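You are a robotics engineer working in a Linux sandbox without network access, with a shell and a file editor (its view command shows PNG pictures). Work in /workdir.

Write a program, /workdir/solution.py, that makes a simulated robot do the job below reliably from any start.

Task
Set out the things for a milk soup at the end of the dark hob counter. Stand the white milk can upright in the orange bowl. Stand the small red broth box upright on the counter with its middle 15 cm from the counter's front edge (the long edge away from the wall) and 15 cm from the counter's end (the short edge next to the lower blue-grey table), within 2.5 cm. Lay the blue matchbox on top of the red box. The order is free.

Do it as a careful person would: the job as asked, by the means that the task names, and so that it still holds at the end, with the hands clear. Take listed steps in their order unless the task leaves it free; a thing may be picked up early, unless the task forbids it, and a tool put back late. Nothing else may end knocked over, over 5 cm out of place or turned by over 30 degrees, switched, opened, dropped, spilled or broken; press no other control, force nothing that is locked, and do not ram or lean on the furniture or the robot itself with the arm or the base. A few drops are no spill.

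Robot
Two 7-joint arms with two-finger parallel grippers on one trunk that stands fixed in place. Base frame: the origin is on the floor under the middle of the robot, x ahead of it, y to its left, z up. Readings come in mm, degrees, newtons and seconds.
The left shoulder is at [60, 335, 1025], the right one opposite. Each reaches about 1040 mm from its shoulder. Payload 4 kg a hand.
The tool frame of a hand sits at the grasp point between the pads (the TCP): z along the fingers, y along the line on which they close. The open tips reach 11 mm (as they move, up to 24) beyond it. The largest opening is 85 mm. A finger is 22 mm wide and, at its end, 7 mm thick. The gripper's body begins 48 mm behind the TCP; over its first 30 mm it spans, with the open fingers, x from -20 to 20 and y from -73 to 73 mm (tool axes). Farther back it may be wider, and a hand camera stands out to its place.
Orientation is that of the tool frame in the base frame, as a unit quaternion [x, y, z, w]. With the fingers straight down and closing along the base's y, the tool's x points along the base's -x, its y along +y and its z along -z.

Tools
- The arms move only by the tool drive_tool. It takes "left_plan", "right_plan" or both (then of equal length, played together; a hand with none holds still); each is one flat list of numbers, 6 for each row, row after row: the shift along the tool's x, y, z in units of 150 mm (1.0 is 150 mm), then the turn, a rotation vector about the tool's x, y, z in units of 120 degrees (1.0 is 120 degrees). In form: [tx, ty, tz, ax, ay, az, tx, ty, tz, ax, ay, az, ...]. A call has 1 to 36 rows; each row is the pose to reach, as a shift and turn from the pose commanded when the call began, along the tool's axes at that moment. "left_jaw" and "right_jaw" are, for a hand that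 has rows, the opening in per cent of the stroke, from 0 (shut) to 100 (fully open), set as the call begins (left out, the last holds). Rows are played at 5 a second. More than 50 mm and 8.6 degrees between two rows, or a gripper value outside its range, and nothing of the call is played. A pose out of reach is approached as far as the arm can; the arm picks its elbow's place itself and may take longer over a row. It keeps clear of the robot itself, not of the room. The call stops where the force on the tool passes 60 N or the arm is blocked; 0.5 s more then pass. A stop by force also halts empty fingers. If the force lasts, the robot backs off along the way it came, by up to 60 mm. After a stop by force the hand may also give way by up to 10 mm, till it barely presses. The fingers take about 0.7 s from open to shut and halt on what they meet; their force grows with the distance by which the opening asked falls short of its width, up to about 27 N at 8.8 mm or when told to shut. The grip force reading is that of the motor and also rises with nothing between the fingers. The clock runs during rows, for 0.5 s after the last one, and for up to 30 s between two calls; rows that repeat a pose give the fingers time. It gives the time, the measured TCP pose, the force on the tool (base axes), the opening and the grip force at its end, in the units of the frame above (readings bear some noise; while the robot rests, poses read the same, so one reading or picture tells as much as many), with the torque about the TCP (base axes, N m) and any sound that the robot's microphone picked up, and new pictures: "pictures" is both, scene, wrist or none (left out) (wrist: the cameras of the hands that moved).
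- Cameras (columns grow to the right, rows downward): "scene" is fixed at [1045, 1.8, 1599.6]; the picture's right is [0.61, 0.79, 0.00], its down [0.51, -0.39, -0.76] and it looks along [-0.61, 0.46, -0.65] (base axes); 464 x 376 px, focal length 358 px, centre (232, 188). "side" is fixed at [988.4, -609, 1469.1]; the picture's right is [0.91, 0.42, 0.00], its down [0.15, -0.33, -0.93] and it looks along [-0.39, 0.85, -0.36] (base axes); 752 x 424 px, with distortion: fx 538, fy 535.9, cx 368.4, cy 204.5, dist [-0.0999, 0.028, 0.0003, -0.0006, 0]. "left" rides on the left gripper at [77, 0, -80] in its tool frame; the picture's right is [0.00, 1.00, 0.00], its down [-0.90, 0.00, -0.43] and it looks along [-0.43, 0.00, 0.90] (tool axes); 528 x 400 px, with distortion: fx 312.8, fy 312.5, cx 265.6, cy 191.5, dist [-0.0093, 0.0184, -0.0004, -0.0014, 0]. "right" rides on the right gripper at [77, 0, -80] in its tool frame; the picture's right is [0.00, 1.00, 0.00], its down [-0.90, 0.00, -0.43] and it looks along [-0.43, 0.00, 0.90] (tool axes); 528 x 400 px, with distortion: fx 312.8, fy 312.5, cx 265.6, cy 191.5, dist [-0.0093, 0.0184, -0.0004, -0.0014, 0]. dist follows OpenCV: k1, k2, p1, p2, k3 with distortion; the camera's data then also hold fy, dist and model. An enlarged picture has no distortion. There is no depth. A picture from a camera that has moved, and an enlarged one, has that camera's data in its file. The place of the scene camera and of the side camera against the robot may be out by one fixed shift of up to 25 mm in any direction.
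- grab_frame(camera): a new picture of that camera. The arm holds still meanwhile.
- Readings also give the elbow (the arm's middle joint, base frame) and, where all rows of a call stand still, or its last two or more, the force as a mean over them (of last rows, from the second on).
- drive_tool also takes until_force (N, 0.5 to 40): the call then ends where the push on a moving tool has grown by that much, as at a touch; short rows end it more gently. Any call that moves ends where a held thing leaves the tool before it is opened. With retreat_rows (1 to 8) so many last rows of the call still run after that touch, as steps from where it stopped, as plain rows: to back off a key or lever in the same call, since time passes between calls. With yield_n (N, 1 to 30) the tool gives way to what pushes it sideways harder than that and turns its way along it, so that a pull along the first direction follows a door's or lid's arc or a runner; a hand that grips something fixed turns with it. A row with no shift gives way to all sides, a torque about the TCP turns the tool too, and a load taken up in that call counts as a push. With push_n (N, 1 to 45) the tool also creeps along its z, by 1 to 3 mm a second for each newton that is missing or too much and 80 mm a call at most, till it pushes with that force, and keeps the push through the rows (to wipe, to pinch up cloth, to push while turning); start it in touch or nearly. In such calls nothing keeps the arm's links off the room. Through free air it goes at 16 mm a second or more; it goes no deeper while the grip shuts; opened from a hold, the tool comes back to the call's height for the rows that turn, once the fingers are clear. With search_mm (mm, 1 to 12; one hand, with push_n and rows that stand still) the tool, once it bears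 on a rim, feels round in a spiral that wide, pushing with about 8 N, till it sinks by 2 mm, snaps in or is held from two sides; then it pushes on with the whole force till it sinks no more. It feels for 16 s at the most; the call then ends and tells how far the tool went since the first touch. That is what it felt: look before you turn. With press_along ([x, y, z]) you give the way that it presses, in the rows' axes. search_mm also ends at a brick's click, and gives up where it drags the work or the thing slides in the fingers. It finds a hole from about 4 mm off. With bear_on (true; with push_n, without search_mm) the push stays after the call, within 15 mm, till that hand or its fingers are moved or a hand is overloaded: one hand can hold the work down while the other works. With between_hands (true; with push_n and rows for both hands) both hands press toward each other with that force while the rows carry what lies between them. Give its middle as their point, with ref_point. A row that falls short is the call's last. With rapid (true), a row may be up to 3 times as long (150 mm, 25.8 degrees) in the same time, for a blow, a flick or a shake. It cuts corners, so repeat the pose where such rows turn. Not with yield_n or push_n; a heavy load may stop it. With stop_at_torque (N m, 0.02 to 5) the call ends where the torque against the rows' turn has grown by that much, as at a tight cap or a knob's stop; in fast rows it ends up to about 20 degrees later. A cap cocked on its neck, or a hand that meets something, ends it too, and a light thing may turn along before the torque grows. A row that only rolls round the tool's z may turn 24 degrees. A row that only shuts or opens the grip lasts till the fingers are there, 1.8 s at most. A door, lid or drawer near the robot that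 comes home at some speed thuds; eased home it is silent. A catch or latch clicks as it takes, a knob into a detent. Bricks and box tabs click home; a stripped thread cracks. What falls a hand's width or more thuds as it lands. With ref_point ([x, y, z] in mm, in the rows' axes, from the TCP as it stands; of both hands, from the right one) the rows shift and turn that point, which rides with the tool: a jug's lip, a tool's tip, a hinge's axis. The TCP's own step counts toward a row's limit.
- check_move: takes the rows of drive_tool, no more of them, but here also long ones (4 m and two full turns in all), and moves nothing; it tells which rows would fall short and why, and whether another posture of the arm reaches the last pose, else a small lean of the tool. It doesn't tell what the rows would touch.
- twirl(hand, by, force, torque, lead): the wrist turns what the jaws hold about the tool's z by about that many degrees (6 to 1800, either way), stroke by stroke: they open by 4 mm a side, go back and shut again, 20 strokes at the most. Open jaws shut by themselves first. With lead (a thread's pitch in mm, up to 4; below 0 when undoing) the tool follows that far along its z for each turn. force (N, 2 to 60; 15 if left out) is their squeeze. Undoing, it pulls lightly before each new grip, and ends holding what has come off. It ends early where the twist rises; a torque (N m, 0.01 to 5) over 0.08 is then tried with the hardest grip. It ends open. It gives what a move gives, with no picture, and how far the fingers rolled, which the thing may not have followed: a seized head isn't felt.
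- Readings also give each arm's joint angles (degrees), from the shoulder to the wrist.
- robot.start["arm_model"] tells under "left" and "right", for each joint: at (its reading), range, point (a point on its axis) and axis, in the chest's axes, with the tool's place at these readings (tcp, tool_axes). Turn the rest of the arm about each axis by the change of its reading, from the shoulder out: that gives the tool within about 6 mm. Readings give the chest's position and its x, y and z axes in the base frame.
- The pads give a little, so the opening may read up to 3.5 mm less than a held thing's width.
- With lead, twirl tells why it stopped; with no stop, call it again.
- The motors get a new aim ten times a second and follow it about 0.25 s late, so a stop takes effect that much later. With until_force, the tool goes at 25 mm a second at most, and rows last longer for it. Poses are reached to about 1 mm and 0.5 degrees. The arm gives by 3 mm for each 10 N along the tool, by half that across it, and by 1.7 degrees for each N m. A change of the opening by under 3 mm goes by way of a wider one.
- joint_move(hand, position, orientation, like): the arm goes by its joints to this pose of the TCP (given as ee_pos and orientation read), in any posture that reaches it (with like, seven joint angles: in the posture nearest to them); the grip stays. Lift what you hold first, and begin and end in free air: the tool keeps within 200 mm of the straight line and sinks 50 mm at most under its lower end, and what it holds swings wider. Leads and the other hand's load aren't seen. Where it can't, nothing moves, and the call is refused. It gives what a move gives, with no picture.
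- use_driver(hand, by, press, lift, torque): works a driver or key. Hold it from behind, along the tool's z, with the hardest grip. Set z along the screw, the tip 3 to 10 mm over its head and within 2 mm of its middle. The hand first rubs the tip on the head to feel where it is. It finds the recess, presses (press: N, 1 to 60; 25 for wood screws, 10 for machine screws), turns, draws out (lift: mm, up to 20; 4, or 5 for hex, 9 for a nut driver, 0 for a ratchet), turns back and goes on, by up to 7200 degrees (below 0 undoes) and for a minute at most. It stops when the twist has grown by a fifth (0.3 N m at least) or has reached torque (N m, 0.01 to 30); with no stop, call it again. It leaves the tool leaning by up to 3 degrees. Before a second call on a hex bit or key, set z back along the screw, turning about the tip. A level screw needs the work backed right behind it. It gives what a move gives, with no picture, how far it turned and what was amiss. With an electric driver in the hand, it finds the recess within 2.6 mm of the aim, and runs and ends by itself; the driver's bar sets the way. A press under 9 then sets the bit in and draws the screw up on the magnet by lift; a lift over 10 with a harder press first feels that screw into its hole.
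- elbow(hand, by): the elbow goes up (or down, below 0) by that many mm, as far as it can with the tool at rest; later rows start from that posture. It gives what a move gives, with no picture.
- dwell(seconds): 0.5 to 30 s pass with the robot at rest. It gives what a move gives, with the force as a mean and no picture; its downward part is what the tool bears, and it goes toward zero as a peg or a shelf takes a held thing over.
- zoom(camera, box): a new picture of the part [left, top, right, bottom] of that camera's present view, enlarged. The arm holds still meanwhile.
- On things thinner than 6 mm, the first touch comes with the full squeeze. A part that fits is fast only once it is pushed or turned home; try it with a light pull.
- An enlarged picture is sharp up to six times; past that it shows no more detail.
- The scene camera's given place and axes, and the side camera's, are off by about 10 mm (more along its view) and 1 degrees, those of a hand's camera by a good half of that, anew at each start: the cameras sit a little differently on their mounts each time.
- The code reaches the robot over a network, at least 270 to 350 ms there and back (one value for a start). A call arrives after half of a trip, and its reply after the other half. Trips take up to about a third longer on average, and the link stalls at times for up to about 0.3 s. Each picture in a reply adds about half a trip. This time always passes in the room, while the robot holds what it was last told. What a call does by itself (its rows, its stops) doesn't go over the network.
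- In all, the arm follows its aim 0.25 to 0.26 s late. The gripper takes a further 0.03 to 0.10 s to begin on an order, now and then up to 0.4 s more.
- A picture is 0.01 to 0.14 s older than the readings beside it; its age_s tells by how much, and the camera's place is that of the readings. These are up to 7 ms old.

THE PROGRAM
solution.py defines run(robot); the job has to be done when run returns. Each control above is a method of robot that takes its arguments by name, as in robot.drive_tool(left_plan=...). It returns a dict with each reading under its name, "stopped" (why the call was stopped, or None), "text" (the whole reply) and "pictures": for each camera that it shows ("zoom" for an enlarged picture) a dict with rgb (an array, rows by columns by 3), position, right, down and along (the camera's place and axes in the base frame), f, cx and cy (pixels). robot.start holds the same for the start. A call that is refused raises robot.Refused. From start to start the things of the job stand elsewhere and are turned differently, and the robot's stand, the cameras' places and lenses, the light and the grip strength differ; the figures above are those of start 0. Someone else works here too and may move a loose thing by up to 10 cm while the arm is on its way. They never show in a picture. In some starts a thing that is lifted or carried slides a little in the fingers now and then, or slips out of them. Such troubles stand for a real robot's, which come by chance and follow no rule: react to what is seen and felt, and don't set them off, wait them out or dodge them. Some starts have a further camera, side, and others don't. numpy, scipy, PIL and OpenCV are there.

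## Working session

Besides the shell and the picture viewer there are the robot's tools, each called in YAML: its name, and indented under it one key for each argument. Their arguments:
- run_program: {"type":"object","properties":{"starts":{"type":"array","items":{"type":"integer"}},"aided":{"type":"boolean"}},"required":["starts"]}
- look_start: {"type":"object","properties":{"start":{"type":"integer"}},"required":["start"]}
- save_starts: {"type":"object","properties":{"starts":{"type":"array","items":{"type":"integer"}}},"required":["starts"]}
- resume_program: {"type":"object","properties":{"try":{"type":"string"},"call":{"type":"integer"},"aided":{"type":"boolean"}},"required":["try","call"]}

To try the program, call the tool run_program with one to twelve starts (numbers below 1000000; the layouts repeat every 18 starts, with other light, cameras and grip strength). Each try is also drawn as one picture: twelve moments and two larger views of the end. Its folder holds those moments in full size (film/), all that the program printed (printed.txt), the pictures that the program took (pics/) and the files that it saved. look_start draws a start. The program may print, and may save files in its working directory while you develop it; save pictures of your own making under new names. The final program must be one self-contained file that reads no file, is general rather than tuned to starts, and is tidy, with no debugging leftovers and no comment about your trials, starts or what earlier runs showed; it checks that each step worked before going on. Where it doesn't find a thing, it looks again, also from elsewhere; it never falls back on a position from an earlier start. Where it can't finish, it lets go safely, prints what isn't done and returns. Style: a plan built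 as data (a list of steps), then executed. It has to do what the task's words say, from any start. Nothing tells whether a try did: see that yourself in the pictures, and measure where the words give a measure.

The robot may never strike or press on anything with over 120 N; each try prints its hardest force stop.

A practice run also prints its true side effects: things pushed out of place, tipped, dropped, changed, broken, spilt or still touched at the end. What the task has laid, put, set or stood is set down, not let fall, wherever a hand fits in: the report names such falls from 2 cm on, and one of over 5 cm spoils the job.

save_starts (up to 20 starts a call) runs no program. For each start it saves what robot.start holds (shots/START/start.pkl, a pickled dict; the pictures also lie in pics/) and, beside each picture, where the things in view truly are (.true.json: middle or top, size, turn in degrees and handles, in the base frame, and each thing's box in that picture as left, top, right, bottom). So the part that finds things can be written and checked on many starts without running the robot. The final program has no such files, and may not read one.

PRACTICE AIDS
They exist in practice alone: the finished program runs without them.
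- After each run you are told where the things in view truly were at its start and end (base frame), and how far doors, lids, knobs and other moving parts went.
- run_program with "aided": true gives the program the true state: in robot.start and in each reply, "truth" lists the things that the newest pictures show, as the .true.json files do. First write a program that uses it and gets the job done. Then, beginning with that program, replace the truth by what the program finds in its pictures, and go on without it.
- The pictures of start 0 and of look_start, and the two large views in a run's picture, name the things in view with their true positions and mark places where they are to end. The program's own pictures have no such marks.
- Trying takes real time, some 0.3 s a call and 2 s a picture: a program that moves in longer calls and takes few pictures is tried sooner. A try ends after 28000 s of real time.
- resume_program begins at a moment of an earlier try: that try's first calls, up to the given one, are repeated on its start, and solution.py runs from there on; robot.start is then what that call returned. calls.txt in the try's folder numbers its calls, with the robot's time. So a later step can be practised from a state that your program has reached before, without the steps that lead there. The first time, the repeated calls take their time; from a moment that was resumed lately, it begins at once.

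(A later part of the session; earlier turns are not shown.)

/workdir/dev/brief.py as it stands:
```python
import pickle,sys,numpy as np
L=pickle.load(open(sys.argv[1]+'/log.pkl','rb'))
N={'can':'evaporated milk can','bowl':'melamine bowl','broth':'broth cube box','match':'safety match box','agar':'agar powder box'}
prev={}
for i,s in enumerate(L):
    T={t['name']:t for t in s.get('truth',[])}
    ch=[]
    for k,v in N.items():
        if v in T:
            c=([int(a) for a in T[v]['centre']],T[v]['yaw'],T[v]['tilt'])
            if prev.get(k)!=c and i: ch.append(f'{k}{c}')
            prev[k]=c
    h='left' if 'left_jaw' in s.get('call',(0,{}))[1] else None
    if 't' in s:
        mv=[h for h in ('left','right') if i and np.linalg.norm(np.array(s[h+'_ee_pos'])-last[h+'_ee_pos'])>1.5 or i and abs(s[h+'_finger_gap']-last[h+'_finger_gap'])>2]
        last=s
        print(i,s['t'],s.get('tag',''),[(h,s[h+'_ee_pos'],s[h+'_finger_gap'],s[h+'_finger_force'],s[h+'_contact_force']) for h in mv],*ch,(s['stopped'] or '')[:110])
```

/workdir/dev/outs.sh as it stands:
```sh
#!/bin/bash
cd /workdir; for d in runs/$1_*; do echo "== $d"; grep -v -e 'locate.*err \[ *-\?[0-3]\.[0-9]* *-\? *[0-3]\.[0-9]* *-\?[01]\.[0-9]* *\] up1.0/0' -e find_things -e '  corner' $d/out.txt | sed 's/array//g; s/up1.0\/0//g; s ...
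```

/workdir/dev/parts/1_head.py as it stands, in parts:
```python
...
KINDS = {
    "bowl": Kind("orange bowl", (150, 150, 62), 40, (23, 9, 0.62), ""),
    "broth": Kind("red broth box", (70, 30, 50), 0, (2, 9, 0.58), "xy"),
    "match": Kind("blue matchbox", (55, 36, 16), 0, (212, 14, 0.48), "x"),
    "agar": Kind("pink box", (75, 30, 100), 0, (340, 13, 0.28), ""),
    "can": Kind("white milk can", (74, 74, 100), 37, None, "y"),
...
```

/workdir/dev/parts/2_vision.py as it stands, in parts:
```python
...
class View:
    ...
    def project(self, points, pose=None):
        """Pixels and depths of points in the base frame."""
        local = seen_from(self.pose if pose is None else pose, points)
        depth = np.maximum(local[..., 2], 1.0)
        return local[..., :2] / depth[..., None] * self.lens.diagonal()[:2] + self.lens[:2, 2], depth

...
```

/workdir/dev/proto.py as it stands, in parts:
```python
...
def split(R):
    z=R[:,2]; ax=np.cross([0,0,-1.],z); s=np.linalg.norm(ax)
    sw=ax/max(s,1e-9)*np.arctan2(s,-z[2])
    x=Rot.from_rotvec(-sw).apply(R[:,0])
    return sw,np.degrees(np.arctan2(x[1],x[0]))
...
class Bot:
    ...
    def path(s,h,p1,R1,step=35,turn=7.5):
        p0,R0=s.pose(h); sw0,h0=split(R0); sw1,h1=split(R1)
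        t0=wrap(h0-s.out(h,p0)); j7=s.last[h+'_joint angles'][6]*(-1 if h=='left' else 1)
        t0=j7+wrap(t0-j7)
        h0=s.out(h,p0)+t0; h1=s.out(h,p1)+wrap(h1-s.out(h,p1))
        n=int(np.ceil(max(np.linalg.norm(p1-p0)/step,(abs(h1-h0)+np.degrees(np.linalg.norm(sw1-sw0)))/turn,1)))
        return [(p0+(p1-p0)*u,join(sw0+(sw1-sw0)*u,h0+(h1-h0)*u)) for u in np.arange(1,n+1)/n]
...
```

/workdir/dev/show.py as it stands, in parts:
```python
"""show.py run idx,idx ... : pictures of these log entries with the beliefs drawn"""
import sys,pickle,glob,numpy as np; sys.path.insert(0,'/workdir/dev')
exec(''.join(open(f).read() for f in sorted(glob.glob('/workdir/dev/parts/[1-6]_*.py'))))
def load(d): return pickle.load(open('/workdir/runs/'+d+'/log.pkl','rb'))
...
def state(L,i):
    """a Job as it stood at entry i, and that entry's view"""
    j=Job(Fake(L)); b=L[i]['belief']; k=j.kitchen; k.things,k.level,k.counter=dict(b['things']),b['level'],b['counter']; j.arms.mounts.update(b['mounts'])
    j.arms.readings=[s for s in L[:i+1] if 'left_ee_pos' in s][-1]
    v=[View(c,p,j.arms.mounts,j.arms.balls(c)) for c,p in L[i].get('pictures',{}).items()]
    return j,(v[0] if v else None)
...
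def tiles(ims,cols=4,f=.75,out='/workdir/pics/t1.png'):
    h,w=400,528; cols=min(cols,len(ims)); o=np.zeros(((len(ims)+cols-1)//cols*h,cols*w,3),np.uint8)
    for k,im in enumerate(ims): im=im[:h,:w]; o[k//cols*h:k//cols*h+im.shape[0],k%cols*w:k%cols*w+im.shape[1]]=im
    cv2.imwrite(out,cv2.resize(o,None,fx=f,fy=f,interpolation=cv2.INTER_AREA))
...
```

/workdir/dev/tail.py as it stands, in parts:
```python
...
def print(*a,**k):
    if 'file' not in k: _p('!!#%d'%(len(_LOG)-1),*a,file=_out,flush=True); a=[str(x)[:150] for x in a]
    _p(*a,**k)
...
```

```bash
cd /workdir; dev/outs.sh 011 | grep -v -e recover -e '^#[0-9]\?[0-9] t[0-9][0-9] locate' -e calibrate -e feel_counter -e peak | cut -c1-150; python - <<'E'
import pickle,glob
for d in sorted(glob.glob('/workdir/runs/011_*')):
    L=pickle.load(open(d+'/log.pkl','rb')); T={}
    for r in L:
        for t in r.get('truth') or []: T[t['name']]=t
    print(d[-9:],[(n[:12],T[n]['tilt']) for n in ('evaporated milk can','broth cube box','safety match box')])
E
```

```text
== runs/011_start1001
#49 t166 find_corner (3, 'corner err [ 2.5  1.5 -2.1] 0.0') 
#55 t196 best_move broth right w70 tilt 60>-30 off [0.  7.8 4.5] strain 0.3 0.4 crowd 0.0 0.0 
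      sag -1 1
#67 t237 lower 1.8 
---- messed broth
#75 t262 best_move can right w74 tilt 45>45 off [-2.1  0.  22.1] strain 0.0 0.1 crowd 0.0 0.0 
!!#79 Setback in put can bowl: the white milk can has moved
#87 t300 best_move can right w74 tilt 60>60 off [-2.2 -1.3 25.5] strain 0.8 0.1 crowd 0.0 0.0 
      sag 3 -4
#101 t341 lower -1.1 
#111 t366 locate ('broth', 'right', 'err [ 0.9  0.5 -0. ] up-0.0/90') 
#111 t366 best_move broth right w70 tilt 60>-30 off [-0.  -6.  10.4] strain 0.4 0.1 crowd 0.0 0.0 
      sag -1 -3
#121 t396 lower 1.1 
#130 t422 best_move match right w36 tilt -0>-0 off [ 0. -0. 24.] strain 0.2 0.0 crowd 0.0 1.8 
      sag 1 8
!!#140 Setback in put match broth: the right hand was stopped: stopped in row 13 (right hand): the held thing left the tool; the commanded pose is now
#146 t469 best_move match left w55 tilt 10>10 off [ 0.  12.8 20.6] strain 0.1 0.1 crowd 0.0 2.7 
      sag 27 -5
#159 t499 lower 4.2 
!!#186 Done: the can stands in the bowl, the broth box on its spot and the matchbox lies on top.
== runs/011_start1008
#66 t223 find_corner (9, 'corner err [-0.8  2.6  1. ] -0.3') 
#72 t254 best_move broth left w70 tilt -30>60 off [ 0.   5.7 27.9] strain 0.4 0.3 crowd 1.4 0.0 
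      sag 0 3
#82 t287 lower 1.1 
---- messed broth
#90 t308 best_move can left w74 tilt 45>45 off [-1.5 -1.5 22.1] strain 0.7 0.1 crowd 0.0 0.0 
      sag -4 -1
#103 t340 lower 1.8 
#111 t359 locate ('broth', 'left', 'err [-1.8  0.1 -0.2] up-0.0/90') 
#111 t359 best_move broth left w70 tilt 60>-30 off [ -0.  -11.2  19.5] strain 0.2 0.1 crowd 0.1 0.0 
      sag 0 -2
#121 t388 lower 2.4 
#131 t419 best_move match left w36 tilt -0>-0 off [ 0. -0. 24.] strain 0.2 0.0 crowd 0.0 1.8 
      sag 0 0
#144 t451 lower -0.2 
!!#174 Done: the can stands in the bowl, the broth box on its spot and the matchbox lies on top.
== runs/011_start2003
#50 t178 find_corner (3, 'corner err [0.5 2.5 0.8] 0.0') 
#57 t215 best_move broth right w70 tilt 60>-30 off [ -0.  -11.8  27.6] strain 0.3 15.4 crowd 3.6 0.0 
      sag 2 3
#68 t250 lower -0.5 
---- messed broth
#75 t272 best_move can right w74 tilt 60>60 off [-2.6  0.  25.5] strain 0.4 0.1 crowd 0.0 0.0 
      sag 2 -1
#88 t308 lower 0.2 
#98 t331 locate ('broth', 'right', 'err [-1.7  0.7 -0.1] up-0.0/90') 
#98 t331 best_move broth right w70 tilt 60>-30 off [-0.  -9.3 -1.9] strain 0.1 0.1 crowd 3.6 0.0 
      sag 2 -2
#108 t363 lower 2.0 
#119 t398 best_move match right w55 tilt 10>10 off [ 0.   3.9 22.2] strain 0.1 0.3 crowd 0.0 2.4 
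      sag -1 2
#132 t434 lower -0.8 
!!#154 Done: the can stands in the bowl, the broth box on its spot and the matchbox lies on top.
== runs/011_start2012
#46 t155 find_corner (3, 'corner err [ 2.5 -2.5  0.7] 0.0') 
#53 t193 best_move broth right w70 tilt -30>60 off [ -0.  -11.2  19.5] strain 3.4 0.2 crowd 3.2 4.3 
!!#55 Setback in mess: the red broth box has moved
#61 t222 best_move broth left w70 tilt -30>60 off [-0.  -6.5 29.2] strain 0.4 0.2 crowd 0.7 0.0 
      sag 0 1
#72 t259 lower -0.9 
---- messed broth
#80 t283 best_move can left w74 tilt 60>60 off [-2.6  0.  25.5] strain 0.1 0.0 crowd 0.0 0.0 
      sag -2 -1
#93 t315 lower 0.2 
#103 t338 locate ('broth', 'left', 'err [-1.5 -1.4  0.1] up-0.0/90') 
#103 t338 best_move broth left w70 tilt 60>-30 off [-0.  -6.  10.4] strain 0.2 0.3 crowd 0.0 0.0 
      sag -2 1
#113 t367 lower 7.3 
#122 t394 best_move match right w36 tilt 10>10 off [-4.4  0.  25.1] strain 0.0 0.3 crowd 0.0 2.1 
      sag -3 -4
#135 t425 lower -0.2 
!!#152 Done: the can stands in the bowl, the broth box on its spot and the matchbox lies on top.
== runs/011_start3005
#51 t172 find_corner (3, 'corner err [2.5 1.5 0.4] 0.0') 
#58 t210 best_move broth right w30 tilt 60>-30 off [-11.7   0.    6.8] strain 0.2 0.3 crowd 0.1 0.0 
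      sag 2 -2
#68 t239 lower 2.7 
---- messed broth
#76 t263 best_move can right w74 tilt 30>30 off [-1.4 -0.4 18.6] strain 0.2 0.0 crowd 0.0 0.0 
      sag -2 -7
#90 t302 lower 3.0 
#98 t318 locate ('broth', 'right', 'err [-0.3 -0.4  0. ] up-0.0/90') 
#98 t318 best_move broth None 
#98 t318 best_move broth right w30 tilt 20>20 off [0. 0. 0.] strain 0.3 0.1 crowd 0.0 0.0 
      sag 4 0
#108 t355 lower 0.5 
#112 t364 locate ('broth', 'right', 'err [-0.8 -0.2  0. ] up-0.0/90') 
#112 t364 best_move broth right w30 tilt -30>60 off [-32.5   0.   18.8] strain 4.2 0.5 crowd 0.3 0.0 
      sag 0 2
#123 t399 lower 1.5 
#133 t427 best_move match right w36 tilt -0>-0 off [ 0. -0. 24.] strain 0.2 0.1 crowd 0.0 1.8 
      sag -2 -1
#147 t466 lower -0.9 
!!#165 Done: the can stands in the bowl, the broth box on its spot and the matchbox lies on top.
== runs/011_start4007
#58 t194 find_corner (3, 'corner err [-0.5  1.5 -1.2] 0.0') 
#64 t225 best_move match left w55 tilt -30>60 off [ 0.  10.5 18.2] strain 0.1 0.6 crowd 0.0 0.0 
      sag -1 0
#74 t257 lower 0.6 
---- messed match
#82 t283 best_move can right w74 tilt 45>45 off [-2.1  0.  22.1] strain 0.0 0.1 crowd 0.0 0.0 
      sag 1 -6
#96 t323 lower -0.1 
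#104 t342 best_move broth right w30 tilt 10>10 off [-0.8  0.   4.4] strain 0.1 0.0 crowd 0.0 0.0 
      sag 1 -5
#114 t370 lower 0.7 
#123 t394 locate ('match', 'left', 'err [ 0.1 -0.4 -0.1] up0.0/90') 
#123 t394 best_move match right w55 tilt -10>80 off [ 0.  11.7 11.2] strain 0.0 2.8 crowd 6.4 5.9 
      sag -2 -1
#137 t434 lower 1.1 
#144 t454 locate ('match', 'left', 'err [-0.5 -1.  -0.1] up1.0/180') 
#154 t476 locate ('match', 'left', 'err [-0.2 -0.8 -0.1] up1.0/180') 
!!#155 Done: the can stands in the bowl, the broth box on its spot and the matchbox lies on top.
== runs/011_start5009
#35 t110 locate ('match', 'right', 'err [-5.3  8.7  0. ] ') 
#66 t217 find_corner (3, 'corner err [ 3.5  2.5 -2. ] 0.0') 
#73 t253 best_move can None 
no mess possible
#77 t263 best_move can right w74 tilt 60>60 off [-2.6  0.  25.5] strain 0.4 0.1 crowd 0.0 0.0 
      sag 3 0
#90 t297 lower 0.6 
#98 t315 best_move broth left w30 tilt 10>10 off [-3.9  0.  22.2] strain 0.0 0.0 crowd 1.0 0.0 
      sag 2 0
#109 t353 lower -0.6 
#118 t378 best_move match right w55 tilt 10>10 off [ 0.   3.9 22.2] strain 0.1 0.0 crowd 0.0 2.4 
      sag -1 -4
#131 t410 best_move match right w55 tilt 36>10 off [ 0.   3.9 22.2] strain 0.4 0.0 crowd 0.0 2.4 
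#136 t422 lower -0.3 
!!#154 Done: the can stands in the bowl, the broth box on its spot and the matchbox lies on top.
== runs/011_start6006
#48 t168 find_corner (3, 'corner err [ 2.5  0.5 -1. ] 0.0') 
#55 t206 best_move broth None 
no mess possible
#59 t217 best_move can right w74 tilt 52>52 off [-1.7 -1.7 25.8] strain 0.4 0.1 crowd 0.0 0.0 
!!#62 Setback in put can bowl: the white milk can has moved
#70 t247 best_move can left w74 tilt 38>38 off [-1.3  1.3 34.4] strain 0.1 0.0 crowd 0.6 0.0 
      sag 1 -7
#83 t278 lower 1.2 
#92 t302 best_move broth left w30 tilt -0>-0 off [ 0.  -0.  16.5] strain 0.0 0.0 crowd 0.0 0.0 
      sag -1 0
#103 t336 lower 0.6 
#113 t363 best_move match right w36 tilt -0>-0 off [ 0. -0. 24.] strain 0.3 0.3 crowd 0.0 1.8 
      sag 0 1
#127 t399 lower -0.1 
!!#144 Done: the can stands in the bowl, the broth box on its spot and the matchbox lies on top.
start1001 [('evaporated m', 0), ('broth cube b', 0), ('safety match', 0)]
start1008 [('evaporated m', 0), ('broth cube b', 0), ('safety match', 0)]
start2003 [('evaporated m', 0), ('broth cube b', 0), ('safety match', 0)]
start2012 [('evaporated m', 0), ('broth cube b', 0), ('safety match', 0)]
start3005 [('evaporated m', 0), ('broth cube b', 0), ('safety match', 0)]
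start4007 [('evaporated m', 0), ('broth cube b', 0), ('safety match', 180)]
start5009 [('evaporated m', 0), ('broth cube b', 0), ('safety match', 0)]
start6006 [('evaporated m', 0), ('broth cube b', 0), ('safety match', 0)]
```

```bash
cd /workdir && cat > dev/crop.py <<'E'
"""crop.py name run:idx,.. : enlarged crops around the truth of a thing"""
import sys; sys.path.insert(0,'/workdir/dev')
from show import *
N={'can':'evaporated milk can','bowl':'melamine bowl','broth':'broth cube box','match':'safety match box','agar':'agar powder box'}
ims=[]; name=sys.argv[1]
for spec in sys.argv[2:]:
    d,idx=spec.split(':'); L=load(d)
    I=[i for a in idx.split(',') for i in range(int(a.split('-')[0]),int(a.split('-')[-1])+1)]
    for i in I:
        if not L[i].get('pictures'): continue
        j,v=state(L,i); T=[t for r in L[:i+1] for t in r.get('truth') or [] if t['name']==N[name]][-1]
        p,dep=v.project(np.array(T['centre'],float)); r=max(KINDS[name].size)*.9*v.focal/dep
        M=np.array([[200/r,0,264-p[0]*200/r],[0,200/r,200-p[1]*200/r]])
        im=cv2.warpAffine(v.rgb[:,:,::-1],M,(528,400),flags=cv2.INTER_CUBIC); cv2.putText(im,'%s #%d tilt %d'%(d[4:],i,T['tilt']),(5,25),0,.8,(0,255,255),2); ims.append(im)
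tiles(ims,4,.7)
E
python dev/crop.py match 011_start4007:62-64,119-123,129,142-144,152-154 011_start1001:130,143-146; for s in 5009 1008; do sed 's/array//g; s/cpu[0-9].*//' runs/011_start$s/out.txt | cut -c1-260 | head -16; done; python dev/brief.py runs/011_start5009 | sed -n 118,140p | cut -c1-200;  python dev/brief.py runs/011_start1001 | sed -n 130,150p | cut -c1-200
```

```text
   corner [ 262.7 -271.4  900. ] support 0.56 0.14
#7 t21 find_things ([('bowl', 'err [-4.2 13.7  0. ] up1.0/0'), ('broth', 'err [-3.2 13.8  0. ] up1.0/0'), ('match', 'err [-5.3 14.5  0. ] up1.0/0'), ('agar', '[849.5 177.3 950. ] up1.0'), ('can', 'err [ 27.1 -18.6   0. ] up1.0/0')], 'corner err [-117.3  -21.4 
#11 t42 locate ('can', 'right', 'err [6.4 8.6 0. ] up1.0/0') 
#30 t93 locate ('bowl', 'left', 'err [-8.7  2.2  0. ] up1.0/0') 
#32 t98 locate ('broth', 'left', 'err [-8.7 -0.2  0. ] up1.0/0') 
#35 t110 locate ('match', 'right', 'err [-5.3  8.7  0. ] up1.0/0') 
#60 t190 calibrate (['left', 'right'], 16, '898.0') 
   corner [ 383.5 -247.5  898. ] support 0.87 0.80
   corner [ 383.5 -247.5  898. ] support 0.83 0.48
   corner [ 383.5 -247.5  898. ] support 0.86 0.63
#66 t217 find_corner (3, 'corner err [ 3.5  2.5 -2. ] 0.0') 
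#71 t244 feel_counter ('899.9', {'left': ([-1.6, -4.4, -7.7,  0.4, -0.3, -0. ]), 'right': ([  5. ,   6.5, -15. ,  -0. ,   0.9,   0.1])}, [('bowl', 'err [ 0.1  0.2 -0.1] up1.0/0'), ('broth', 'err [ 0.6  0.7 -0.1] up1.0/0'), ('match', 'err [ 0.2  0.7 -0.1] up1.0
#73 t253 locate ('can', 'right', 'err [-0.1 -0.3 -0.1] up1.0/0') 
#73 t253 best_move can None 
no mess possible
#75 t258 locate ('bowl', 'right', 'err [ 0.1 -1.3 -0.1] up1.0/0') 
   corner [473.1  56.6 900. ] support 0.72 0.12
#8 t28 find_things ([('bowl', 'err [-23.3  27.4   0. ] up1.0/0'), ('broth', 'err [-32.3  30.6   0. ] up1.0/0'), ('match', 'err [-31.5  30.6   0. ] up1.0/0'), ('agar', 'err [-31.4  38.9   0. ] up1.0/0'), ('can', 'err [-20.4  36.8   0. ] up1.0/0')], 'corner err 
#12 t46 locate ('can', 'left', 'err [4.9 3.8 0. ] up1.0/0') 
#16 t56 locate ('bowl', 'left', 'err [0.7 6.7 0. ] up1.0/0') 
#20 t66 locate ('broth', 'left', 'err [-3.9  7.2  0. ] up1.0/0') 
#22 t70 locate ('match', 'left', 'err [-3.5  6.2  0. ] up1.0/0') 
#44 t138 calibrate (['left', 'right'], 14, '901.0') 
   corner [623.4 199.7 901. ] support 0.02 0.81
   corner [479.7  59.1 901. ] support 0.82 0.53
   corner [478.1  57.6 901. ] support 0.82 0.64
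   corner [496.8  42.2 901. ] support 0.80 0.25
   corner [478.1  57.6 901. ] support 0.81 0.60
   corner [482.1  57.3 901. ] support 0.83 0.56
   corner [478.1  57.6 901. ] support 0.82 0.60
#66 t223 find_corner (9, 'corner err [-0.8  2.6  1. ] -0.3') 
#70 t244 feel_counter ('899.8', {'left': ([ 2.4,  4.3,  2.2, -0.1,  0.4,  0.2]), 'right': ([ 2.1, -9.5, -2.6, -0.2, -0. , -0.6])}, [('bowl', 'err [-1.8 -0.1 -0.2] up1.0/0'), ('broth', 'err [-1.7 -0.4 -0.2] up1.0/0'), ('match', 'err [-1.1 -0.4 -0.2] up1.0/0'), 
```

View /workdir/pics/t1.png

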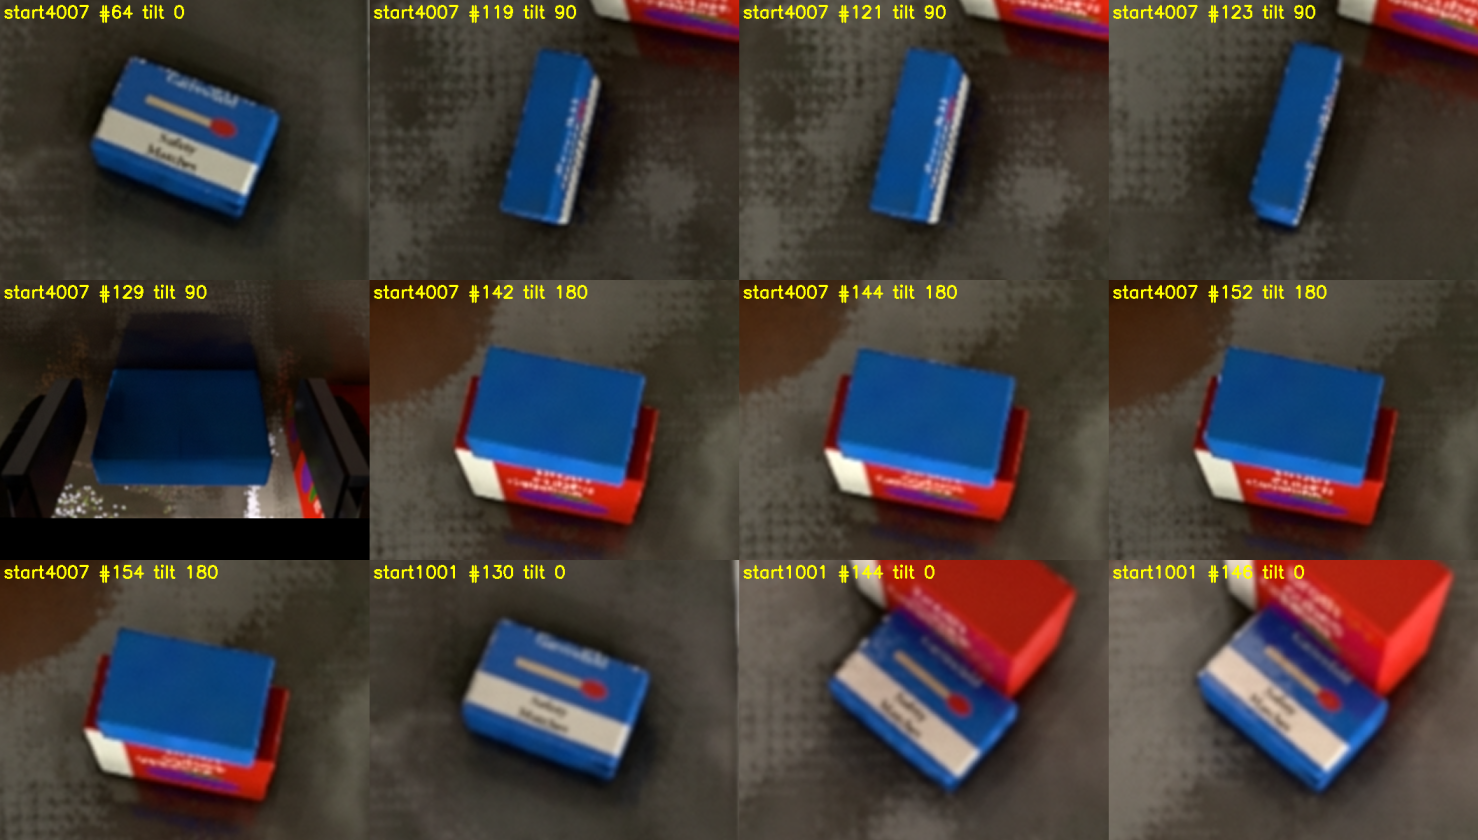

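```bash
cd /workdir && python dev/show.py 011_start5009:12-30 && cp pics/t1.png pics/t2.png && python dev/crop.py can 011_start5009:9-11,73,77-83 011_start4007:9-14 011_start1008:10-12,90-96 010_start10:8-10 010_start15:8-10; cat dev/brief.py | head -30
```

```text
import pickle,sys,numpy as np
L=pickle.load(open(sys.argv[1]+'/log.pkl','rb'))
N={'can':'evaporated milk can','bowl':'melamine bowl','broth':'broth cube box','match':'safety match box','agar':'agar powder box'}
prev={}
for i,s in enumerate(L):
    T={t['name']:t for t in s.get('truth',[])}
    ch=[]
    for k,v in N.items():
        if v in T:
            c=([int(a) for a in T[v]['centre']],T[v]['yaw'],T[v]['tilt'])
            if prev.get(k)!=c and i: ch.append(f'{k}{c}')
            prev[k]=c
    h='left' if 'left_jaw' in s.get('call',(0,{}))[1] else None
    if 't' in s:
        mv=[h for h in ('left','right') if i and np.linalg.norm(np.array(s[h+'_ee_pos'])-last[h+'_ee_pos'])>1.5 or i and abs(s[h+'_finger_gap']-last[h+'_finger_gap'])>2]
        last=s
        print(i,s['t'],s.get('tag',''),[(h,s[h+'_ee_pos'],s[h+'_finger_gap'],s[h+'_finger_force'],s[h+'_contact_force']) for h in mv],*ch,(s['stopped'] or '')[:110])
```

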